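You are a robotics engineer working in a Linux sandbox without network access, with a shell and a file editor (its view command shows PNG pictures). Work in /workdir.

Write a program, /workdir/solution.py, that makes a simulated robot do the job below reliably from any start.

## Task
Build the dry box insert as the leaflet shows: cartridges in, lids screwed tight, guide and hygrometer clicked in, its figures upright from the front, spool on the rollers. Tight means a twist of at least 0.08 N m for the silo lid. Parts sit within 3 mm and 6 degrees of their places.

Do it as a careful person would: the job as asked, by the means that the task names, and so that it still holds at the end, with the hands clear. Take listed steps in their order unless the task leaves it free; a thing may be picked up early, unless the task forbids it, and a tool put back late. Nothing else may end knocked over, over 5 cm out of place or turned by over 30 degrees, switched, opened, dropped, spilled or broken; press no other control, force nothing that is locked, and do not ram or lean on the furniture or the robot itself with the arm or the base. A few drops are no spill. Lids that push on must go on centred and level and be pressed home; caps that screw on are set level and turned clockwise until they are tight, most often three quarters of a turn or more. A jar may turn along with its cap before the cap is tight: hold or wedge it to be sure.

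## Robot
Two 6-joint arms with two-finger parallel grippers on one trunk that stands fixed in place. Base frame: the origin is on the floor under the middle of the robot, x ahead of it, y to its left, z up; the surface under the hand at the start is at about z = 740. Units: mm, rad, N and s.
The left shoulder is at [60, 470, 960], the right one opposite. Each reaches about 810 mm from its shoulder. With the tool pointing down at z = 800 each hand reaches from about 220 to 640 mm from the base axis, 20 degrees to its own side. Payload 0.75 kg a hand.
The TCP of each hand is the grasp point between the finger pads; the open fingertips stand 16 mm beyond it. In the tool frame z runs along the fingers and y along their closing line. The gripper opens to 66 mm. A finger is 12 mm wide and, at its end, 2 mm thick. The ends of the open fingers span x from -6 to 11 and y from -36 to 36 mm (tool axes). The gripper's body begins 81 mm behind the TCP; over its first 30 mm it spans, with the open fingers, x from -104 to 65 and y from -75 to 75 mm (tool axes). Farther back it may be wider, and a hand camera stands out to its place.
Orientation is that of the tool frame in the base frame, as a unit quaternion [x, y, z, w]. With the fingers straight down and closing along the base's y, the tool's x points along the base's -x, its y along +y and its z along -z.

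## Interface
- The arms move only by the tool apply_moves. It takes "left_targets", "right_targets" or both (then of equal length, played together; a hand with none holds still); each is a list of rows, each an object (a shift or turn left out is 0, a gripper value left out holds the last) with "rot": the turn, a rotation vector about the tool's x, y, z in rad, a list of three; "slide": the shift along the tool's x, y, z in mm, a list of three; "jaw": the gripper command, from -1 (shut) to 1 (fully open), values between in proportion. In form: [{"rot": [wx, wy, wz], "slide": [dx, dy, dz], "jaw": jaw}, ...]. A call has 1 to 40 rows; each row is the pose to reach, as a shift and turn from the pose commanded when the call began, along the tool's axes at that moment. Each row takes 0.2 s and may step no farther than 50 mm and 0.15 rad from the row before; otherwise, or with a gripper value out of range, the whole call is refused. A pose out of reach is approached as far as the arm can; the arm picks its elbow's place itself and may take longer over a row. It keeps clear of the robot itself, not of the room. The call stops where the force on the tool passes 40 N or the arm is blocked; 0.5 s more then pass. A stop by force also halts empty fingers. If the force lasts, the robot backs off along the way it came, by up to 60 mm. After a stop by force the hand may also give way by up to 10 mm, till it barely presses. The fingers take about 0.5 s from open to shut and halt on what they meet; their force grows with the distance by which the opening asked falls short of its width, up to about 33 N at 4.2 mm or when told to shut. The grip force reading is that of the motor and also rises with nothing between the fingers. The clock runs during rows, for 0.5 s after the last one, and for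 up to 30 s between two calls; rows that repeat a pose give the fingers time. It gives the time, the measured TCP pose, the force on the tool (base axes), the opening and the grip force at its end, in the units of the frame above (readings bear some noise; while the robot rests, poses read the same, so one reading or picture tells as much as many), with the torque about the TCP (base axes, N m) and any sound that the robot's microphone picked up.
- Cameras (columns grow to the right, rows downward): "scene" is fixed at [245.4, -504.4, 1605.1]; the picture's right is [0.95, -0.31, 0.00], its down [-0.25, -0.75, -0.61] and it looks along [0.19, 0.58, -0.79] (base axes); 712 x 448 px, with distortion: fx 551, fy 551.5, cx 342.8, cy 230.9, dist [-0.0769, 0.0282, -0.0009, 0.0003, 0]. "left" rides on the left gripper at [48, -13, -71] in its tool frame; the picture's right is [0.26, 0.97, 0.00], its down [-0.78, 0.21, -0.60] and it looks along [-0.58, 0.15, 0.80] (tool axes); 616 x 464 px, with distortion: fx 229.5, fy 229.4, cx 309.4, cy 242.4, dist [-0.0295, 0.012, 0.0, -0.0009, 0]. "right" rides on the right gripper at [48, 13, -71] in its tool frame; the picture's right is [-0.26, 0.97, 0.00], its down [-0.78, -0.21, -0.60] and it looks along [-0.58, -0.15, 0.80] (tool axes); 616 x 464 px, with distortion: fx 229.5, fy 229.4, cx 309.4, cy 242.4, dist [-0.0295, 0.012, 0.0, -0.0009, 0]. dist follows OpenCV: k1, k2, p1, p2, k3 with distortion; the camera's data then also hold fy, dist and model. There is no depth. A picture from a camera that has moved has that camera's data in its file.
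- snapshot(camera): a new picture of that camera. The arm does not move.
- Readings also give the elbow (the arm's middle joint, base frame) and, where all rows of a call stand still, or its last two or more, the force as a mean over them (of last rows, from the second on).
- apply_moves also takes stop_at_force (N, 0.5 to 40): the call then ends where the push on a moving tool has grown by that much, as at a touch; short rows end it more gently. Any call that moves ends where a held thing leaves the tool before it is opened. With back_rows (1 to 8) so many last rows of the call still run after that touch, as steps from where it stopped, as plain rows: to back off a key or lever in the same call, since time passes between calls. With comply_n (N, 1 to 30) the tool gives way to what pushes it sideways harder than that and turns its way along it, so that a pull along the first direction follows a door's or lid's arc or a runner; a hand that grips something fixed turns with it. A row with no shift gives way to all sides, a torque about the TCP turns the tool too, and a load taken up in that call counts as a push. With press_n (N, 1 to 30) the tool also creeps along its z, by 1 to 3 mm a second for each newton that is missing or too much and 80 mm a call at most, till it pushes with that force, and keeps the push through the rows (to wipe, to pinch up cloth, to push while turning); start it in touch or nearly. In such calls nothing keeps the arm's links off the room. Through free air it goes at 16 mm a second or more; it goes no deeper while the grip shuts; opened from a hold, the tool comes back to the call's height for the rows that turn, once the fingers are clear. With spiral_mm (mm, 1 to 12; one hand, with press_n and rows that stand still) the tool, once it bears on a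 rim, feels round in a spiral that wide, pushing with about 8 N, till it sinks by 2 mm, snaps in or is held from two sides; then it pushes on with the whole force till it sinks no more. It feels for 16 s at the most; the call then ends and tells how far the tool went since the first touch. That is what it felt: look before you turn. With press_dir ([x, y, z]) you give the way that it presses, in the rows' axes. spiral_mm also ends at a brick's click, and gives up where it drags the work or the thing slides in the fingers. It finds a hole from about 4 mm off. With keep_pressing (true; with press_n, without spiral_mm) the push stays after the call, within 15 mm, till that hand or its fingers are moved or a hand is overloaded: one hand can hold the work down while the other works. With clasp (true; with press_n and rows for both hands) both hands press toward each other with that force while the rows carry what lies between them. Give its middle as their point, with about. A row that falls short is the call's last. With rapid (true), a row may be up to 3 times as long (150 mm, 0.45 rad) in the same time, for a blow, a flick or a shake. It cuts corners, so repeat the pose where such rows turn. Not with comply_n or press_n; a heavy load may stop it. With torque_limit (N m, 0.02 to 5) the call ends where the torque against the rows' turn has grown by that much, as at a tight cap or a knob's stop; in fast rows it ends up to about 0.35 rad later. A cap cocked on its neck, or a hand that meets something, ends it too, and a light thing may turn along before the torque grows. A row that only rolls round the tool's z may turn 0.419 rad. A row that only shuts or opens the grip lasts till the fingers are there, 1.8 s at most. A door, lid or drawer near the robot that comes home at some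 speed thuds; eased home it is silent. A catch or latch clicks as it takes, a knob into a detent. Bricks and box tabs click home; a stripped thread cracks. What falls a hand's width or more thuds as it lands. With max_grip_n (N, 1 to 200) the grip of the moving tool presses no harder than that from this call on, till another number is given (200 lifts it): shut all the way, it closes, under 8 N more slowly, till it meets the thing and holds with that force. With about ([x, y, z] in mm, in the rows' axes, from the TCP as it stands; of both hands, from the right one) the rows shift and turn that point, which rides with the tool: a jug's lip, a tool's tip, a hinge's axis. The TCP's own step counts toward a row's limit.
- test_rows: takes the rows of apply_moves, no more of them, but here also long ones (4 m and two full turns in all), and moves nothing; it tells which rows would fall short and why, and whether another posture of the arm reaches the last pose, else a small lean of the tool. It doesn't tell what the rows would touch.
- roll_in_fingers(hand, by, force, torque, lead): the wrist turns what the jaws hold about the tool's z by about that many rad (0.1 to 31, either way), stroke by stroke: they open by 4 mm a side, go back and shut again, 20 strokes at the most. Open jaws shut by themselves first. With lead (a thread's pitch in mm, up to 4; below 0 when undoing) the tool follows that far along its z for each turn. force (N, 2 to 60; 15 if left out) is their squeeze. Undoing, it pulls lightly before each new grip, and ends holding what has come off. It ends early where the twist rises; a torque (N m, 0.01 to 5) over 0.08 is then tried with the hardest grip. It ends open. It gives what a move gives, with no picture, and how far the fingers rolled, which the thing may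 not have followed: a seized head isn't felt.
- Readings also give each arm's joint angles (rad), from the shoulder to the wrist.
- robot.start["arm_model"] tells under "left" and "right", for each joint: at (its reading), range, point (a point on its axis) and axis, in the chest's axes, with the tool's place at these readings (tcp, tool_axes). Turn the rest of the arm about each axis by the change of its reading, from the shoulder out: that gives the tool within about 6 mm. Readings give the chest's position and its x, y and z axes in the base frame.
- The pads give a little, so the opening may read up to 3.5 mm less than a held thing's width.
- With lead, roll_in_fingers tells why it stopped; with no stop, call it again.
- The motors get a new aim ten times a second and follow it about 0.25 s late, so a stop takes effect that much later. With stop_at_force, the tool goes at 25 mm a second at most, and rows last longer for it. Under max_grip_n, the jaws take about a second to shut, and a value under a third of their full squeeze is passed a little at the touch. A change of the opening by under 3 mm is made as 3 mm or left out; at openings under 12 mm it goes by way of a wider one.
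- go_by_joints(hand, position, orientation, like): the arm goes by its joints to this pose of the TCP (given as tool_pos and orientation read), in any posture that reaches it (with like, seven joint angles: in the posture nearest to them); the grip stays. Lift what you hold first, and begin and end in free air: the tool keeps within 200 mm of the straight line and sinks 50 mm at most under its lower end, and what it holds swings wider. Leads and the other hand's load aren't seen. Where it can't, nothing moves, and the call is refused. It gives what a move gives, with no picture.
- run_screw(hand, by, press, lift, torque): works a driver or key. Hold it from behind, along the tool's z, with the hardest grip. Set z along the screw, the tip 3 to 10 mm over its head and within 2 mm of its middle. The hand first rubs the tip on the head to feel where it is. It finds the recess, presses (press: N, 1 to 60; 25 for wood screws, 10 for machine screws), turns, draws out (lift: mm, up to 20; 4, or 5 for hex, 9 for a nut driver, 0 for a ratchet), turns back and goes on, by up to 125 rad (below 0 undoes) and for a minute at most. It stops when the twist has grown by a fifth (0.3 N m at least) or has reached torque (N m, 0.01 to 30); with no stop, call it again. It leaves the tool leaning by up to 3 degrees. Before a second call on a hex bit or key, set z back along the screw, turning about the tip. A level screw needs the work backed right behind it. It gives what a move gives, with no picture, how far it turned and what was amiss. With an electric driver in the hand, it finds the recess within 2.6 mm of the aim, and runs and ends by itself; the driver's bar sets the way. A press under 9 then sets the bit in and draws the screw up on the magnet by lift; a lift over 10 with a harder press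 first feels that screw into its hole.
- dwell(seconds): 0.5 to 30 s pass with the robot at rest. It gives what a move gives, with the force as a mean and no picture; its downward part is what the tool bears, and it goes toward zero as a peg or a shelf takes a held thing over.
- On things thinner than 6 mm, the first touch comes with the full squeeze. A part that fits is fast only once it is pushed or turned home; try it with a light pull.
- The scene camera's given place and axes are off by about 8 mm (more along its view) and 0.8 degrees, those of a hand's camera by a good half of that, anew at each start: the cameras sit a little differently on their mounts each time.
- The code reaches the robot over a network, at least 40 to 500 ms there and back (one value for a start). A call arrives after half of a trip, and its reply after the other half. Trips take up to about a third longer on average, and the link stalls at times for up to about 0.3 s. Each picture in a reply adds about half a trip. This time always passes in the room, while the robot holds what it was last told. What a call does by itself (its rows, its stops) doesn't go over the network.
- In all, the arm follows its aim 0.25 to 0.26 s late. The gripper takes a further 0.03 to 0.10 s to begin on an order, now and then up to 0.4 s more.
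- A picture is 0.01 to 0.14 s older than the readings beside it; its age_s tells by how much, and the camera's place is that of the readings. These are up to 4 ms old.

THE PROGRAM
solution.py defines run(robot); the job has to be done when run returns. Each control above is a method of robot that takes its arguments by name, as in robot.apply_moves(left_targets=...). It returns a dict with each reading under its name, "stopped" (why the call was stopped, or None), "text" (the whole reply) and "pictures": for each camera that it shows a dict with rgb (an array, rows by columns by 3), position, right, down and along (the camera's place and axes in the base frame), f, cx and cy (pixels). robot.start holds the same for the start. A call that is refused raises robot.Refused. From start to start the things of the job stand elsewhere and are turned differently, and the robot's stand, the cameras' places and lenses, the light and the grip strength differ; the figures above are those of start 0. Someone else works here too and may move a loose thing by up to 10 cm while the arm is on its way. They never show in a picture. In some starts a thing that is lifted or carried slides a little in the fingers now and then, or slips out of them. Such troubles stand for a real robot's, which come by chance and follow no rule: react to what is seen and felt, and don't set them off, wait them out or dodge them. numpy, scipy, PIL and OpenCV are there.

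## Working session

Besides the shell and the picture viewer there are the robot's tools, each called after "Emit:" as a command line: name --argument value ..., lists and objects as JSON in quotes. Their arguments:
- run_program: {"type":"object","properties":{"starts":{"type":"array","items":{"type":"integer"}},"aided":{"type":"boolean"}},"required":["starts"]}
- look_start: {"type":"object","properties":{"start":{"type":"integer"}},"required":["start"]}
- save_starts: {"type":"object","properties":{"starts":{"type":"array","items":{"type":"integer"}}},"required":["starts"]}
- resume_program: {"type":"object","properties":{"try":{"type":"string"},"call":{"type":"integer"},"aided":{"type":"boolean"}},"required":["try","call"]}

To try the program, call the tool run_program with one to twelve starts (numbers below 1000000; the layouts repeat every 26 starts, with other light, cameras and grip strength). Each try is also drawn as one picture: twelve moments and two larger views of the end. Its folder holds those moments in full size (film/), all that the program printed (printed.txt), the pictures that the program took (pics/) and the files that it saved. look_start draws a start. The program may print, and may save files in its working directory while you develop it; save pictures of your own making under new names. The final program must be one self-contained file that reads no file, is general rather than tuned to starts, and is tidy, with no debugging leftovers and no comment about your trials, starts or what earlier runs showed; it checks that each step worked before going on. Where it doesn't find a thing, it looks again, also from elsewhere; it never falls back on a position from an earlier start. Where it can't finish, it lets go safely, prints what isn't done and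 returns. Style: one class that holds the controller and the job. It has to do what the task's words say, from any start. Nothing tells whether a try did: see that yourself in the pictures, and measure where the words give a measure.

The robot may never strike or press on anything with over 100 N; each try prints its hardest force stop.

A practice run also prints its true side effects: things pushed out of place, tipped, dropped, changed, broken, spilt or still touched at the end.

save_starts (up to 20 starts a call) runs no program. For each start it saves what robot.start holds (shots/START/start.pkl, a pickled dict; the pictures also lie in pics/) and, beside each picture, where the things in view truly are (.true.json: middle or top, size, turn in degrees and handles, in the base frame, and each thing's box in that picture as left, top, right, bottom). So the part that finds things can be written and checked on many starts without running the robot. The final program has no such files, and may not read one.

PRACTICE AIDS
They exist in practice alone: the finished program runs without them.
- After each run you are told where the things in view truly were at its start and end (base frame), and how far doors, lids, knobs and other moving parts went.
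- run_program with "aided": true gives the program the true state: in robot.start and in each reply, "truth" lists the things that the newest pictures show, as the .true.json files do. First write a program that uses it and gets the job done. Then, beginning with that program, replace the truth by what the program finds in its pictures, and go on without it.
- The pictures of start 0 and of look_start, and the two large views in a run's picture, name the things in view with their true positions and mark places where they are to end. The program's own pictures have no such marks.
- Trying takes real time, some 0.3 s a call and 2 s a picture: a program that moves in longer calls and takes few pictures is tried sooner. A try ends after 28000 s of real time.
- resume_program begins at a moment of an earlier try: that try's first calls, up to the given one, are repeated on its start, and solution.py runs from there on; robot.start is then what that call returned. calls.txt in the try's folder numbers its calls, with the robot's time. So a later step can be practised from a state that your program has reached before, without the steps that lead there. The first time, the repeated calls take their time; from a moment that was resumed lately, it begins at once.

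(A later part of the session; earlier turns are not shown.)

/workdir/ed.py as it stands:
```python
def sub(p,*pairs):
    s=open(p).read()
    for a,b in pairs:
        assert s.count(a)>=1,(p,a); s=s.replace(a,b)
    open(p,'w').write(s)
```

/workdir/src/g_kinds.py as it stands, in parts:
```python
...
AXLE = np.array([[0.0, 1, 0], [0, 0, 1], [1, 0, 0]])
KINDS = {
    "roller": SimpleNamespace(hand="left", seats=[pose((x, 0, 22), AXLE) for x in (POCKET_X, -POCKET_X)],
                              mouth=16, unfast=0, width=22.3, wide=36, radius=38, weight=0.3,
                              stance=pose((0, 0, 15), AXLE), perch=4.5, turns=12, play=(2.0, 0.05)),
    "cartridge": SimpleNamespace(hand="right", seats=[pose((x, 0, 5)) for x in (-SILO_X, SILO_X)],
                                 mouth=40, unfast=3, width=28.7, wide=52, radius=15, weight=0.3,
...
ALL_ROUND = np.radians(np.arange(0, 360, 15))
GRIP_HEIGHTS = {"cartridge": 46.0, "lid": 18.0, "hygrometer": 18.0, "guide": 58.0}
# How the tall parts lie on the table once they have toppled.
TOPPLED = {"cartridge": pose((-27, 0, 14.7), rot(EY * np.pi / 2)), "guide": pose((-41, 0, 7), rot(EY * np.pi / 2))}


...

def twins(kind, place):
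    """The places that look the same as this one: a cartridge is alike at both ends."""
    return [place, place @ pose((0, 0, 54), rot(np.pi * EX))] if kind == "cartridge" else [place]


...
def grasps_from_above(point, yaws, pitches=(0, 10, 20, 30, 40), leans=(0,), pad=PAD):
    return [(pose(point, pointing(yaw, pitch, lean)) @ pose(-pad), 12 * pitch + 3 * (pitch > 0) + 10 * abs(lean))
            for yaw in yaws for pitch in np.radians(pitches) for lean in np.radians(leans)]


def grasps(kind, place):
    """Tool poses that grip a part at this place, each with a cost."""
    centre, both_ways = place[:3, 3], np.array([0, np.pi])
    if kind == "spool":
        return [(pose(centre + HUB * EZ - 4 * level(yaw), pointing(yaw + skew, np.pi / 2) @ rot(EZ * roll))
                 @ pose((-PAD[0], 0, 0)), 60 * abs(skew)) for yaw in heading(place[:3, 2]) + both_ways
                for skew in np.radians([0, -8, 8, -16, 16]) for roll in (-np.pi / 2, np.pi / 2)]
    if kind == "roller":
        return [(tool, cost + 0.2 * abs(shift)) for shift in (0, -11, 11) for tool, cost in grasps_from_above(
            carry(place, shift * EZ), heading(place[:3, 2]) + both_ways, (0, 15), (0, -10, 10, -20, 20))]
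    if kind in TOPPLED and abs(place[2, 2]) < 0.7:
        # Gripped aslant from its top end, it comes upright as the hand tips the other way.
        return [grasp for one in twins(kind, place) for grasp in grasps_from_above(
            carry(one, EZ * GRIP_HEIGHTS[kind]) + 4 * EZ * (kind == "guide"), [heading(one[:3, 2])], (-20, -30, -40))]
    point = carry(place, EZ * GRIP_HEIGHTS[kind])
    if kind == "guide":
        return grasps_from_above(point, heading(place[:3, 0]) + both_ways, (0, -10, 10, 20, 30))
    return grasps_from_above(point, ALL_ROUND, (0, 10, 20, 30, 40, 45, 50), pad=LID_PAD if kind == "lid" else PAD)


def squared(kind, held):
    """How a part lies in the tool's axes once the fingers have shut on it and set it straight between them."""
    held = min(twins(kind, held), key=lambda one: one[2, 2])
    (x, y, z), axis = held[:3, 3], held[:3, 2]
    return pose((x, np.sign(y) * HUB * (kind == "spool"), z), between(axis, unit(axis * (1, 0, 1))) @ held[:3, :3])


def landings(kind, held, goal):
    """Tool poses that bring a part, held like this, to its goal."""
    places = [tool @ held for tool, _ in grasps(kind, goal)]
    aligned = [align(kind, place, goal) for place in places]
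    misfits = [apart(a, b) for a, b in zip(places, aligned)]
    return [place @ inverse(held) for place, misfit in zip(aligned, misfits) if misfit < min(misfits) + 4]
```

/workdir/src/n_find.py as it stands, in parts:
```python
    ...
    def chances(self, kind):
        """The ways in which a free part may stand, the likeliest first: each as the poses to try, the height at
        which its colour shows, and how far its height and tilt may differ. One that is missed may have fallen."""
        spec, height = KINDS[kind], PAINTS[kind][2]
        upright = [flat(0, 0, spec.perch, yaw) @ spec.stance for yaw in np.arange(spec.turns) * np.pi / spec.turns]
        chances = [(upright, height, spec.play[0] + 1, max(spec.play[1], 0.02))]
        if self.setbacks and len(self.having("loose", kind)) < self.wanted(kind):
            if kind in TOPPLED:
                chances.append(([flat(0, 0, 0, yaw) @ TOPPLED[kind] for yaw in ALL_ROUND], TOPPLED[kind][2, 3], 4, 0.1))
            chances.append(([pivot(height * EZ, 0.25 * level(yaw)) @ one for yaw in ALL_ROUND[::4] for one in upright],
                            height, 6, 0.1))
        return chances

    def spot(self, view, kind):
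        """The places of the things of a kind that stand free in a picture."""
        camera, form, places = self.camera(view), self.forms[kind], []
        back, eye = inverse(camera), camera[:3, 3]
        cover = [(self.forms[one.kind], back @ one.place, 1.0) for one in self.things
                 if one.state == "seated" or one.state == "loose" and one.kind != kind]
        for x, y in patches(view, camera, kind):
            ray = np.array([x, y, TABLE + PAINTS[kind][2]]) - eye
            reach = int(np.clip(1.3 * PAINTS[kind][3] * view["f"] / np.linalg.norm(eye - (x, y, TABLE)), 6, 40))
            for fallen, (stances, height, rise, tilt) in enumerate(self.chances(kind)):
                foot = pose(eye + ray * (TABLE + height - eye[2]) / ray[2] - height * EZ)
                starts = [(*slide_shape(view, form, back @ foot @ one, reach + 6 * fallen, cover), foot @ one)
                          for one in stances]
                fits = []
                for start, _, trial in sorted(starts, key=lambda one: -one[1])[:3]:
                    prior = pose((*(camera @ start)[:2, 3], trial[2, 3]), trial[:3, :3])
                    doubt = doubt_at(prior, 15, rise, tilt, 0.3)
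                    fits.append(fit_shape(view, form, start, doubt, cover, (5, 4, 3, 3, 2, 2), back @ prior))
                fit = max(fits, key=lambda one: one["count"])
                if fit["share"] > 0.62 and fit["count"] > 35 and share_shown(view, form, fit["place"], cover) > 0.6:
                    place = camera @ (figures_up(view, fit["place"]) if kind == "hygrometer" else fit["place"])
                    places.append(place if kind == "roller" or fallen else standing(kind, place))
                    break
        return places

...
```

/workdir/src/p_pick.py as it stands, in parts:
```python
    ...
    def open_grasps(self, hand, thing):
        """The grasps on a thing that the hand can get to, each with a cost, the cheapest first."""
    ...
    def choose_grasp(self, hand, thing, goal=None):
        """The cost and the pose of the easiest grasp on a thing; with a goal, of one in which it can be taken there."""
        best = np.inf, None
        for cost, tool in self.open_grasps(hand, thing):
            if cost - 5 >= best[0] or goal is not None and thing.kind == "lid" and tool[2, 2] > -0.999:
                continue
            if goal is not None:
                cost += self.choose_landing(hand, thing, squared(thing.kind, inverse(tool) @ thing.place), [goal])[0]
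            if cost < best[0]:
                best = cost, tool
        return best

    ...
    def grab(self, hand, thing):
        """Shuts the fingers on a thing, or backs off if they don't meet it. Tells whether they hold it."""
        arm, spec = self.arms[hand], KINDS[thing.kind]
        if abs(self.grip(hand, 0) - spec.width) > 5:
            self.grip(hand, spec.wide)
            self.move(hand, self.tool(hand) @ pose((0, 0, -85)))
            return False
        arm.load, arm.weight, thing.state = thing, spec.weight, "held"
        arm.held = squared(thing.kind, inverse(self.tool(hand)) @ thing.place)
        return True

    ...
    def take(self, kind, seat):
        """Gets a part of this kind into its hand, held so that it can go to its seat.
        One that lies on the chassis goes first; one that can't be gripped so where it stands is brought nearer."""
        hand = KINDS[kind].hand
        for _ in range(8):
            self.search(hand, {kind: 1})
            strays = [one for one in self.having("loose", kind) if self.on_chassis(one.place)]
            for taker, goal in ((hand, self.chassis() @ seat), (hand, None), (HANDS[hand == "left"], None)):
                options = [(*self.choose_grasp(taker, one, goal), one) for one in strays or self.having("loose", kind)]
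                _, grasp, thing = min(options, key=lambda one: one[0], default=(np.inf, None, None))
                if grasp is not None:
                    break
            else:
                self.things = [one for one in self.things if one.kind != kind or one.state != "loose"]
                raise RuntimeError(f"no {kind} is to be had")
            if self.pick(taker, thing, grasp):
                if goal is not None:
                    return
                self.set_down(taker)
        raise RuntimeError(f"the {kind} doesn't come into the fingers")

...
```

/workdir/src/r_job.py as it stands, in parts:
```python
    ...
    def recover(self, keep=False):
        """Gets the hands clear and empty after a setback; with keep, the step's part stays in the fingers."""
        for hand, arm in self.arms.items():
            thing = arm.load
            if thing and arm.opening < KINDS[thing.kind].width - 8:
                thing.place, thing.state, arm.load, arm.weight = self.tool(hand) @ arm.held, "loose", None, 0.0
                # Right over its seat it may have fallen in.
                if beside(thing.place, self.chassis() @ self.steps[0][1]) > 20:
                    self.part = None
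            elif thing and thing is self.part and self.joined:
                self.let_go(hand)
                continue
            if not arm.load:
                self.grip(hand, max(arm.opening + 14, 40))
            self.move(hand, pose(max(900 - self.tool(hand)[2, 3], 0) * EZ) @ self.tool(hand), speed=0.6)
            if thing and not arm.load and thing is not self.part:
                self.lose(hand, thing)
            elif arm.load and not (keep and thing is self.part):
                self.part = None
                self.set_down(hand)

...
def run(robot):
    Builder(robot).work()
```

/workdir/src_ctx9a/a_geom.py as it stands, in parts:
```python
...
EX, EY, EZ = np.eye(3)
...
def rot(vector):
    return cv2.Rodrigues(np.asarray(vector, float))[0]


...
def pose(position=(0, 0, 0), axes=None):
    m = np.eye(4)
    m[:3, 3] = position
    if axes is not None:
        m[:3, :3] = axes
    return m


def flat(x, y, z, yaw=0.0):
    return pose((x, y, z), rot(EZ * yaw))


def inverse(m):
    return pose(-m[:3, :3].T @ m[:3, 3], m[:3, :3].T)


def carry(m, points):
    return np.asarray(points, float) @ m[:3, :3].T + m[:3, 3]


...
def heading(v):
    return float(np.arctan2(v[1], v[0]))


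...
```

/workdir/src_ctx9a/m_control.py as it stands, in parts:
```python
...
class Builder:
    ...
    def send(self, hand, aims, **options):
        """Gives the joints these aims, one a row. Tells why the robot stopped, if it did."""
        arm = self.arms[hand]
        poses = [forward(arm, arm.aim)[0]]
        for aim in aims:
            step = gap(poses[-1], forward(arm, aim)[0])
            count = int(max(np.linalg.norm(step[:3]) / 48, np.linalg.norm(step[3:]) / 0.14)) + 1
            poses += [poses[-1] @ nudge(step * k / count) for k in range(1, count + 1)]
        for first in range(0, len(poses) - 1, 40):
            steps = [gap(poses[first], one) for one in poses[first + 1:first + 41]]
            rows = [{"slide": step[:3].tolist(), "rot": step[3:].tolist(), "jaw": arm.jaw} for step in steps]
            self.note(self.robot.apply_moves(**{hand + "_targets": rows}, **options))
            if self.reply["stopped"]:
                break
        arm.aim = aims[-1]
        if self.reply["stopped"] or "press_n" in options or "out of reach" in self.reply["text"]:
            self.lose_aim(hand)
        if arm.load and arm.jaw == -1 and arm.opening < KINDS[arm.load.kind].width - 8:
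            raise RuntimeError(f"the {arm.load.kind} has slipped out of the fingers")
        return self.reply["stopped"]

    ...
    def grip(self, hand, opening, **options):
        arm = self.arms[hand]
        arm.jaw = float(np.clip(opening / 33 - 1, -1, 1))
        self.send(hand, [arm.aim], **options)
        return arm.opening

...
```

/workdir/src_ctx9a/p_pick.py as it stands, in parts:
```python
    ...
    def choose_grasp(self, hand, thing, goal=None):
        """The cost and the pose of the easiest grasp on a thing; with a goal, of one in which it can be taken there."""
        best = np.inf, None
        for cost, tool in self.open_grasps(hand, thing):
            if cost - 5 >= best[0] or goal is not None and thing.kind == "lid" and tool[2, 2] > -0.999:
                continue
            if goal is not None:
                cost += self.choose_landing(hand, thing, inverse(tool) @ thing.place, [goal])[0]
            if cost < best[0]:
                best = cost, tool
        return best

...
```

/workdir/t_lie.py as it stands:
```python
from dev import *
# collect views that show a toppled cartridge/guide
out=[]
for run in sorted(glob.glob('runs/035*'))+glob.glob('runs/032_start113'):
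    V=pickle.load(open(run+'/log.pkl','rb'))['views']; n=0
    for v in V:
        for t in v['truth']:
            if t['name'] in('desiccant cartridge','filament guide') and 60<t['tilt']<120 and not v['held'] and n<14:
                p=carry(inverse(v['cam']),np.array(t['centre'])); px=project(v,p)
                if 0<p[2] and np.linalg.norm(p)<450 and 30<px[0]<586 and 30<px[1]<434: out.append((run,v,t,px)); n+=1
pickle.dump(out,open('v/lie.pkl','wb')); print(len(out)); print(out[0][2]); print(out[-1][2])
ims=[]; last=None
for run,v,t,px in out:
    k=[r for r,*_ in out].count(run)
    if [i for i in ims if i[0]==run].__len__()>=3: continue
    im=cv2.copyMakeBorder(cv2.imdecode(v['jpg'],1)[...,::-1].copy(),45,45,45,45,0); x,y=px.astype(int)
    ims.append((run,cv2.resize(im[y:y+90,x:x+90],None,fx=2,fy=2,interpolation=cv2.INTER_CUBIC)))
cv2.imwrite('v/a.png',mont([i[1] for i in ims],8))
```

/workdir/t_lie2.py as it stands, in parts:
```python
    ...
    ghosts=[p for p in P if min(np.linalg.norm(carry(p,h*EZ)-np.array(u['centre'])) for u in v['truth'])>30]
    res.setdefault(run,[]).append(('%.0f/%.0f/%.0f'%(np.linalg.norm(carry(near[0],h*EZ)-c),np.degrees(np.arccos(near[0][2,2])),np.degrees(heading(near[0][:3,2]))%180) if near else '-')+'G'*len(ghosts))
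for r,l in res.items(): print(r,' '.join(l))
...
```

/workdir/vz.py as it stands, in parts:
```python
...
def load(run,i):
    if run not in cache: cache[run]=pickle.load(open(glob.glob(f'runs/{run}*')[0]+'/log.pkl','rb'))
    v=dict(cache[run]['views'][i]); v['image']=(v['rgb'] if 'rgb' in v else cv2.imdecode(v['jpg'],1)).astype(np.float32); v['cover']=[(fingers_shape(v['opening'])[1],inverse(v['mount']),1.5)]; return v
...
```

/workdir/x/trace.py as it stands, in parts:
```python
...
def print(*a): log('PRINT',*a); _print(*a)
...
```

```bash
cd /workdir && grep -c "SET_DOWN right" runs/036*/trace.txt; python3 - <<'E'
from ed import sub
sub('src/g_kinds.py',('''# How the tall parts lie on the table once they have toppled.
TOPPLED = {"cartridge": pose((-27, 0, 14.7), rot(EY * np.pi / 2)), "guide": pose((-41, 0, 7), rot(EY * np.pi / 2))}
''','''# The ways in which the tall parts lie on the table once they have toppled.
TOPPLED = {"cartridge": [pose((0, -27, 14.7), AXLE)],
           "guide": [pose((0, -41, 7), AXLE), pose((0, -41, 9.75), AXLE) @ flat(0, 0, 0, np.pi / 2)]}
'''),
('''def twins(kind, place):''','''def toppled(kind, place):
    return kind in TOPPLED and abs(place[2, 2]) < 0.8


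def twins(kind, place):'''),
('''    if kind in TOPPLED and abs(place[2, 2]) < 0.7:
        # Gripped aslant from its top end, it comes upright as the hand tips the other way.
        return [grasp for one in twins(kind, place) for grasp in grasps_from_above(
            carry(one, EZ * GRIP_HEIGHTS[kind]) + 4 * EZ * (kind == "guide"), [heading(one[:3, 2])], (-20, -30, -40))]
''','''    if toppled(kind, place):
        # Gripped aslant from its top end, it comes upright as the hand tips the other way.
        return [grasp for one in twins(kind, place) for grasp in grasps_from_above(
            carry(one, EZ * GRIP_HEIGHTS[kind]) + 4 * EZ * (kind == "guide"), [heading(one[:3, 2])],
            np.degrees(np.arcsin(one[2, 2])) - (20, 30, 40))]
'''),
('''def landings(kind, held, goal):''','''def grip_width(kind, held):
    """How wide a part is between the fingers; a toppled guide may be held by its flat faces."""
    return 11.9 if kind == "guide" and abs(held[1, 0]) > 0.7 else KINDS[kind].width


def slipped(arm):
    return arm.load is not None and arm.opening < grip_width(arm.load.kind, arm.held) - 8


def landings(kind, held, goal):'''))
sub('src/m_control.py',('''        if arm.load and arm.jaw == -1 and arm.opening < KINDS[arm.load.kind].width - 8:
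''','''        if arm.jaw == -1 and slipped(arm):
'''))
sub('src/r_job.py',('''            if thing and arm.opening < KINDS[thing.kind].width - 8:
''','''            if slipped(arm):
'''))
sub('src/p_pick.py',('''        if abs(self.grip(hand, 0) - spec.width) > 5:
            self.grip(hand, spec.wide)
''','''        if abs(self.grip(hand, 0) - grip_width(thing.kind, inverse(self.tool(hand)) @ thing.place)) > 5:
            self.grip(hand, spec.wide)
'''),
('''        best = np.inf, None
        for cost, tool in self.open_grasps(hand, thing):
''','''        best = np.inf, None
        if goal is not None and toppled(thing.kind, thing.place):
            return best
        for cost, tool in self.open_grasps(hand, thing):
'''),
('''squared(thing.kind, inverse(tool) @ thing.place), [goal])''','''inverse(tool) @ thing.place, [goal])'''),
('''        One that lies on the chassis goes first; one that can't be gripped so where it stands is brought nearer."""''',
'''        One that lies on the chassis goes first; one that can't be gripped so is first stood where it can."""'''))
sub('src/n_find.py',('''            if kind in TOPPLED:
                chances.append(([flat(0, 0, 0, yaw) @ TOPPLED[kind] for yaw in ALL_ROUND], TOPPLED[kind][2, 3], 4, 0.1))
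''','''            if kind in TOPPLED:
                chances.append(([flat(0, 0, 0, yaw) @ one for yaw in ALL_ROUND for one in TOPPLED[kind]], 12, 4, 0.1))
'''),('''key=lambda one: -one[1])[:3]:''','''key=lambda one: -one[1])[:8 if fallen else 3]:'''))
s=open('t_lie.py').read().replace("sorted(glob.glob('runs/035*'))+","sorted(glob.glob('runs/035*')+glob.glob('runs/036*'))+").replace('60<t','45<t'); open('t_lie.py','w').write(s)
s=open('t_lie2.py').read().replace("res.setdefault(run,[])","res.setdefault(run[5:]+kind[:1],[])").replace("np.degrees(heading(near[0][:3,2]))%180)","np.degrees(heading(near[0][:3,2]))%(180 if h==27 else 360))+('' if h==27 else 'N' if abs(near[0][2,1])>.7 else 'B')"); open('t_lie2.py','w').write(s)
E
python3 -c "
from dev import *
for p in TOPPLED['guide']: print(p)"; python3 t_lie.py >/dev/null; python3 t_lie2.py | grep -v "^035"
```

```text
runs/036_start141/trace.txt:0
runs/036_start142/trace.txt:4
runs/036_start143/trace.txt:0
runs/036_start144/trace.txt:0
runs/036_start148/trace.txt:1
runs/036_start149/trace.txt:0
[[  0.   1.   0.   0.]
 [  0.   0.   1. -41.]
 [  1.   0.   0.   7.]
 [  0.   0.   0.   1.]]
[[  1.     0.     0.     0.  ]
 [  0.     0.     1.   -41.  ]
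 [  0.    -1.     0.     9.75]
 [  0.     0.     0.     1.  ]]
036_start141g 3/91/74N 8/89/253B 5/88/253B 8/90/253B 7/89/254B
036_start142c 13/88/139 12/91/139 12/90/139 11/89/139
036_start143c 19/87/7 - - - - 21/91/11 - 14/82/119 - - - - - -
036_start148c 6/94/111 2/91/107 2/91/107 2/91/107 - 3/90/107 2/90/107 2/90/107 1/90/110 2/90/109 2/90/109 1/91/109
036_start148g 8/93/201N 6/90/20N
036_start149c 3/87/98 - - - - 2/91/96 3/91/96 3/90/96
036_start149g 4/92/63N 4/90/64N 8/95/245N 6/92/62N 4/92/63N 5/93/244N
032_start113g 3/91/19B 4/91/19N 4/89/20N 5/90/19N 4/91/18N 5/88/21N 3/90/19B 21/94/201B 4/90/19N
0.369840145111084
```

```bash
cd /workdir && ls && wc -l src/*.py
```

```text
an_col.py
an_e.py
an_edge.py
an_err.py
an_err2.py
an_fric.py
an_g.py
an_k.py
an_lay.py
an_m.py
an_s.py
an_top.py
build.py
chassis.pkl
dev.py
ed.py
err.pkl
kin.py
m_chassis.py
m_finger.py
m_parts.py
m_parts2.py
pics
runs
shots
solution.py
solution_clean_a.py
src
src_ctx3
src_ctx5a
src_ctx6a
src_ctx7a
src_ctx8a
src_ctx9a
start0
t_b.py
t_bias.py
t_ch.py
t_data.py
t_e.py
t_f2.py
t_f3.py
t_ff.py
t_find.py
t_g.py
t_g2.py
t_h.py
t_hv.py
t_hy.py
t_ik.py
t_lay.py
t_lean.py
t_lid.py
t_lie.py
t_lie2.py
t_lint.py
t_load.py
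t_m.py
t_moved.py
t_plan.py
t_rest.py
t_rest2.py
t_s.py
t_scr.sh
t_slide.py
t_slide2.py
t_slide3.py
t_slide4.py
t_sp.py
t_station.py
t_sw.py
t_syn.py
t_tw.py
t_view.py
tools_mont.py
ts.py
v
v_close.py
vc.py
vis0.py
vv.py
vz.py
x
xlib.py
   97 src/a_geom.py
  108 src/b_shape.py
  143 src/c_fit.py
  146 src/d_parts.py
   85 src/e_arm.py
   68 src/f_plan.py
  124 src/g_kinds.py
   77 src/h_paint.py
  224 src/m_control.py
  178 src/n_find.py
   62 src/n_handle.py
  111 src/o_stand.py
  163 src/p_pick.py
  215 src/q_fit.py
   90 src/r_job.py
 1891 total
```

```bash
cd /workdir && diff -ru src_ctx9a src | head -500
```

```text
diff -ru src_ctx9a/g_kinds.py src/g_kinds.py
--- src_ctx9a/g_kinds.py	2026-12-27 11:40:46.893769879 +0000
+++ src/g_kinds.py	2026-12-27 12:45:48.316774750 +0000
@@ -31,6 +31,9 @@
 TIGHT, STROKE, HUB = 0.08, 5.2, 46.0
 ALL_ROUND = np.radians(np.arange(0, 360, 15))
 GRIP_HEIGHTS = {"cartridge": 46.0, "lid": 18.0, "hygrometer": 18.0, "guide": 58.0}
+# The ways in which the tall parts lie on the table once they have toppled.
+TOPPLED = {"cartridge": [pose((0, -27, 14.7), AXLE)],
+           "guide": [pose((0, -41, 7), AXLE), pose((0, -41, 9.75), AXLE) @ flat(0, 0, 0, np.pi / 2)]}
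 
 
 def standing(kind, place):
@@ -39,9 +42,18 @@
     return flat(*place[:2, 3], TABLE + KINDS[kind].perch, yaw) @ KINDS[kind].stance
 
 
-def leaning(kind, place):
-    """The sine of the angle by which a part's axis is off the vertical, or off the level if it is one that lies."""
-    return abs(place[2, 2]) if kind in ("roller", "spool") else np.hypot(*place[:2, 2])
+def leaning(place):
+    """The sine of the angle by which a part's axis is off the vertical or the level, whichever is nearer."""
+    return min(abs(place[2, 2]), np.hypot(*place[:2, 2]))
+
+
+def toppled(kind, place):
+    return kind in TOPPLED and abs(place[2, 2]) < 0.8
+
+
+def twins(kind, place):
+    """The places that look the same as this one: a cartridge is alike at both ends."""
+    return [place, place @ pose((0, 0, 54), rot(np.pi * EX))] if kind == "cartridge" else [place]
 
 
 def doubt_at(place, shift, height, tilt, turn):
@@ -77,6 +89,11 @@
     if kind == "roller":
         return [(tool, cost + 0.2 * abs(shift)) for shift in (0, -11, 11) for tool, cost in grasps_from_above(
             carry(place, shift * EZ), heading(place[:3, 2]) + both_ways, (0, 15), (0, -10, 10, -20, 20))]
+    if toppled(kind, place):
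+        # Gripped aslant from its top end, it comes upright as the hand tips the other way.
+        return [grasp for one in twins(kind, place) for grasp in grasps_from_above(
+            carry(one, EZ * GRIP_HEIGHTS[kind]) + 4 * EZ * (kind == "guide"), [heading(one[:3, 2])],
+            np.degrees(np.arcsin(one[2, 2])) - (20, 30, 40))]
     point = carry(place, EZ * GRIP_HEIGHTS[kind])
     if kind == "guide":
         return grasps_from_above(point, heading(place[:3, 0]) + both_ways, (0, -10, 10, 20, 30))
@@ -85,10 +102,20 @@
 
 def squared(kind, held):
     """How a part lies in the tool's axes once the fingers have shut on it and set it straight between them."""
+    held = min(twins(kind, held), key=lambda one: one[2, 2])
     (x, y, z), axis = held[:3, 3], held[:3, 2]
     return pose((x, np.sign(y) * HUB * (kind == "spool"), z), between(axis, unit(axis * (1, 0, 1))) @ held[:3, :3])
 
 
+def grip_width(kind, held):
+    """How wide a part is between the fingers; a toppled guide may be held by its flat faces."""
+    return 11.9 if kind == "guide" and abs(held[1, 0]) > 0.7 else KINDS[kind].width
+
+
+def slipped(arm):
+    return arm.load is not None and arm.opening < grip_width(arm.load.kind, arm.held) - 8
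+
+
 def landings(kind, held, goal):
     """Tool poses that bring a part, held like this, to its goal."""
     places = [tool @ held for tool, _ in grasps(kind, goal)]
diff -ru src_ctx9a/h_paint.py src/h_paint.py
--- src_ctx9a/h_paint.py	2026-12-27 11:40:46.893880179 +0000
+++ src/h_paint.py	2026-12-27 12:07:55.674442007 +0000
@@ -13,9 +13,9 @@
     "guide": ((-2.3, -3.0, -0.7), (0.0, -0.4, 0.05), 48, 9),
     "spool": ((-9.0, -0.2, -0.3), (-0.6, 1.0, 2.0), 75, 40),
 }
-LOOKOUTS = ((400, 250), (570, 250), (480, 70), (480, 430), (300, 100), (660, 80))
+LOOKOUTS = ((400, 250), (570, 250), (480, 70), (480, 430), (300, 100), (660, 80), (270, 300))
 CELL = 4.0
-CELLS = np.moveaxis(np.mgrid[200:790:CELL, -620:620:CELL], 0, -1)
+CELLS = np.moveaxis(np.mgrid[180:790:CELL, -620:620:CELL], 0, -1)
 
 
 def from_above(view, camera, height):
diff -ru src_ctx9a/m_control.py src/m_control.py
--- src_ctx9a/m_control.py	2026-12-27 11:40:46.893783969 +0000
+++ src/m_control.py	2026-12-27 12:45:48.317809338 +0000
@@ -61,7 +61,7 @@
         arm.aim = aims[-1]
         if self.reply["stopped"] or "press_n" in options or "out of reach" in self.reply["text"]:
             self.lose_aim(hand)
-        if arm.load and arm.jaw == -1 and arm.opening < KINDS[arm.load.kind].width - 8:
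+        if arm.jaw == -1 and slipped(arm):
             raise RuntimeError(f"the {arm.load.kind} has slipped out of the fingers")
         return self.reply["stopped"]
 
diff -ru src_ctx9a/n_find.py src/n_find.py
--- src_ctx9a/n_find.py	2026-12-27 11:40:46.893894769 +0000
+++ src/n_find.py	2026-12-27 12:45:48.318693227 +0000
@@ -1,10 +1,13 @@
 
+    def on_chassis(self, place):
+        return plate_gaps(*(inverse(self.chassis()) @ place)[:2, 3]) < 5
+
     def see(self, view, thing, shift=6.0, turn=0.1, play=None, share=0.5):
         """Fits a thing near where it is believed to be. Tells whether it was there."""
         camera, form = self.camera(view), self.forms[thing.kind]
         prior, cover = inverse(camera) @ thing.place, self.cover(view, thing)
-        height, tilt = play or KINDS[thing.kind].play
-        doubt = doubt_at(thing.place, shift, height, max(tilt, 0.3 * leaning(thing.kind, thing.place)), turn)
+        height, tilt = play or ((6, 0.05) if self.on_chassis(thing.place) else KINDS[thing.kind].play)
+        doubt = doubt_at(thing.place, shift, height, max(tilt, 0.3 * leaning(thing.place)), turn)
         fit = fit_shape(view, form, prior, doubt, cover, (5, 4, 3, 2, 2))
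         if fit["share"] < 0.8:
             start = slide_shape(view, form, prior, int(np.clip(3 * shift * view["f"] / prior[2, 3], 6, 40)), cover)[0]
@@ -80,31 +83,41 @@
         self.seek_chassis(hand)
         return False
 
+    def chances(self, kind):
+        """The ways in which a free part may stand, the likeliest first: each as the poses to try, the height at
+        which its colour shows, and how far its height and tilt may differ. One that is missed may have fallen."""
+        spec, height = KINDS[kind], PAINTS[kind][2]
+        upright = [flat(0, 0, spec.perch, yaw) @ spec.stance for yaw in np.arange(spec.turns) * np.pi / spec.turns]
+        chances = [(upright, height, spec.play[0] + 1, max(spec.play[1], 0.02))]
+        if self.setbacks and len(self.having("loose", kind)) < self.wanted(kind):
+            if kind in TOPPLED:
+                chances.append(([flat(0, 0, 0, yaw) @ one for yaw in ALL_ROUND for one in TOPPLED[kind]], 12, 4, 0.1))
+            chances.append(([pivot(height * EZ, 0.25 * level(yaw)) @ one for yaw in ALL_ROUND[::4] for one in upright],
+                            height, 6, 0.1))
+        return chances
+
     def spot(self, view, kind):
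-        """The places of the things of a kind that stand free in a picture; after a setback, also of leaning ones."""
-        camera, form, spec, places = self.camera(view), self.forms[kind], KINDS[kind], []
-        back = inverse(camera)
+        """The places of the things of a kind that stand free in a picture."""
+        camera, form, places = self.camera(view), self.forms[kind], []
+        back, eye = inverse(camera), camera[:3, 3]
         cover = [(self.forms[one.kind], back @ one.place, 1.0) for one in self.things
                  if one.state == "seated" or one.state == "loose" and one.kind != kind]
-        chances = [([NONE], max(spec.play[1], 0.02))]
-        if self.setbacks and len(self.having("loose", kind)) < self.wanted(kind):
-            chances.append(([0.25 * level(yaw) for yaw in ALL_ROUND[::4]], 0.1))
         for x, y in patches(view, camera, kind):
-            height, size = PAINTS[kind][2:]
-            reach = int(np.clip(1.3 * size * view["f"] / np.linalg.norm(camera[:3, 3] - (x, y, TABLE)), 6, 40))
-            for leans, tilt in chances:
-                trials = [pivot((x, y, TABLE + height), lean) @ flat(x, y, TABLE + spec.perch, yaw) @ spec.stance
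-                          for lean in leans for yaw in np.arange(spec.turns) * np.pi / spec.turns]
-                starts = [(*slide_shape(view, form, back @ trial, reach, cover), trial) for trial in trials]
+            ray = np.array([x, y, TABLE + PAINTS[kind][2]]) - eye
+            reach = int(np.clip(1.3 * PAINTS[kind][3] * view["f"] / np.linalg.norm(eye - (x, y, TABLE)), 6, 40))
+            for fallen, (stances, height, rise, tilt) in enumerate(self.chances(kind)):
+                foot = pose(eye + ray * (TABLE + height - eye[2]) / ray[2] - height * EZ)
+                starts = [(*slide_shape(view, form, back @ foot @ one, reach + 6 * fallen, cover), foot @ one)
+                          for one in stances]
                 fits = []
-                for start, _, trial in sorted(starts, key=lambda one: -one[1])[:3]:
+                for start, _, trial in sorted(starts, key=lambda one: -one[1])[:8 if fallen else 3]:
                     prior = pose((*(camera @ start)[:2, 3], trial[2, 3]), trial[:3, :3])
-                    doubt = doubt_at(prior, 15, spec.play[0] + 1, tilt, 0.3)
+                    doubt = doubt_at(prior, 15, rise, tilt, 0.3)
                     fits.append(fit_shape(view, form, start, doubt, cover, (5, 4, 3, 3, 2, 2), back @ prior))
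                 fit = max(fits, key=lambda one: one["count"])
                 if fit["share"] > 0.62 and fit["count"] > 35 and share_shown(view, form, fit["place"], cover) > 0.6:
                     place = camera @ (figures_up(view, fit["place"]) if kind == "hygrometer" else fit["place"])
-                    places.append(place if kind == "roller" or len(leans) > 1 else standing(kind, place))
+                    places.append(place if kind == "roller" or fallen else standing(kind, place))
                     break
         return places
 
@@ -116,7 +129,8 @@
                 continue
             form, seen = self.forms[kind], []
             for place in self.spot(view, kind):
-                same = [one for one in self.things if one.kind == kind and beside(one.place, place) < 25]
+                same = [one for one in self.things for twin in twins(kind, place)
+                        if one.kind == kind and beside(one.place, twin) < 25]
                 if not same:
                     same = [SimpleNamespace(kind=kind, state="loose")]
                     self.things += same
diff -ru src_ctx9a/p_pick.py src/p_pick.py
--- src_ctx9a/p_pick.py	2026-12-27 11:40:46.893848439 +0000
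+++ src/p_pick.py	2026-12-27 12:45:48.318437917 +0000
@@ -27,6 +27,8 @@
     def choose_grasp(self, hand, thing, goal=None):
         """The cost and the pose of the easiest grasp on a thing; with a goal, of one in which it can be taken there."""
         best = np.inf, None
+        if goal is not None and toppled(thing.kind, thing.place):
+            return best
         for cost, tool in self.open_grasps(hand, thing):
             if cost - 5 >= best[0] or goal is not None and thing.kind == "lid" and tool[2, 2] > -0.999:
                 continue
@@ -69,7 +71,7 @@
     def grab(self, hand, thing):
         """Shuts the fingers on a thing, or backs off if they don't meet it. Tells whether they hold it."""
         arm, spec = self.arms[hand], KINDS[thing.kind]
-        if abs(self.grip(hand, 0) - spec.width) > 5:
+        if abs(self.grip(hand, 0) - grip_width(thing.kind, inverse(self.tool(hand)) @ thing.place)) > 5:
             self.grip(hand, spec.wide)
             self.move(hand, self.tool(hand) @ pose((0, 0, -85)))
             return False
@@ -104,12 +106,13 @@
 
     def take(self, kind, seat):
         """Gets a part of this kind into its hand, held so that it can go to its seat.
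-        One that can't be gripped so where it stands is first brought nearer."""
+        One that lies on the chassis goes first; one that can't be gripped so is first stood where it can."""
         hand = KINDS[kind].hand
         for _ in range(8):
             self.search(hand, {kind: 1})
+            strays = [one for one in self.having("loose", kind) if self.on_chassis(one.place)]
             for taker, goal in ((hand, self.chassis() @ seat), (hand, None), (HANDS[hand == "left"], None)):
-                options = [(*self.choose_grasp(taker, one, goal), one) for one in self.having("loose", kind)]
+                options = [(*self.choose_grasp(taker, one, goal), one) for one in strays or self.having("loose", kind)]
                 _, grasp, thing = min(options, key=lambda one: one[0], default=(np.inf, None, None))
                 if grasp is not None:
                     break
diff -ru src_ctx9a/r_job.py src/r_job.py
--- src_ctx9a/r_job.py	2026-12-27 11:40:46.893909849 +0000
+++ src/r_job.py	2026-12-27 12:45:48.318266207 +0000
@@ -23,18 +23,20 @@
         """Gets the hands clear and empty after a setback; with keep, the step's part stays in the fingers."""
         for hand, arm in self.arms.items():
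             thing = arm.load
-            if thing and arm.opening < KINDS[thing.kind].width - 8:
-                thing.place, arm.load, arm.weight, self.part = self.tool(hand) @ arm.held, None, 0.0, None
-                self.forget(thing)
+            if slipped(arm):
+                thing.place, thing.state, arm.load, arm.weight = self.tool(hand) @ arm.held, "loose", None, 0.0
+                # Right over its seat it may have fallen in.
+                if beside(thing.place, self.chassis() @ self.steps[0][1]) > 20:
+                    self.part = None
             elif thing and thing is self.part and self.joined:
                 self.let_go(hand)
                 continue
             if not arm.load:
                 self.grip(hand, max(arm.opening + 14, 40))
             self.move(hand, pose(max(900 - self.tool(hand)[2, 3], 0) * EZ) @ self.tool(hand), speed=0.6)
-            if thing and not arm.load:
+            if thing and not arm.load and thing is not self.part:
                 self.lose(hand, thing)
-            elif thing and not (keep and thing is self.part):
+            elif arm.load and not (keep and thing is self.part):
                 self.part = None
                 self.set_down(hand)
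 
```

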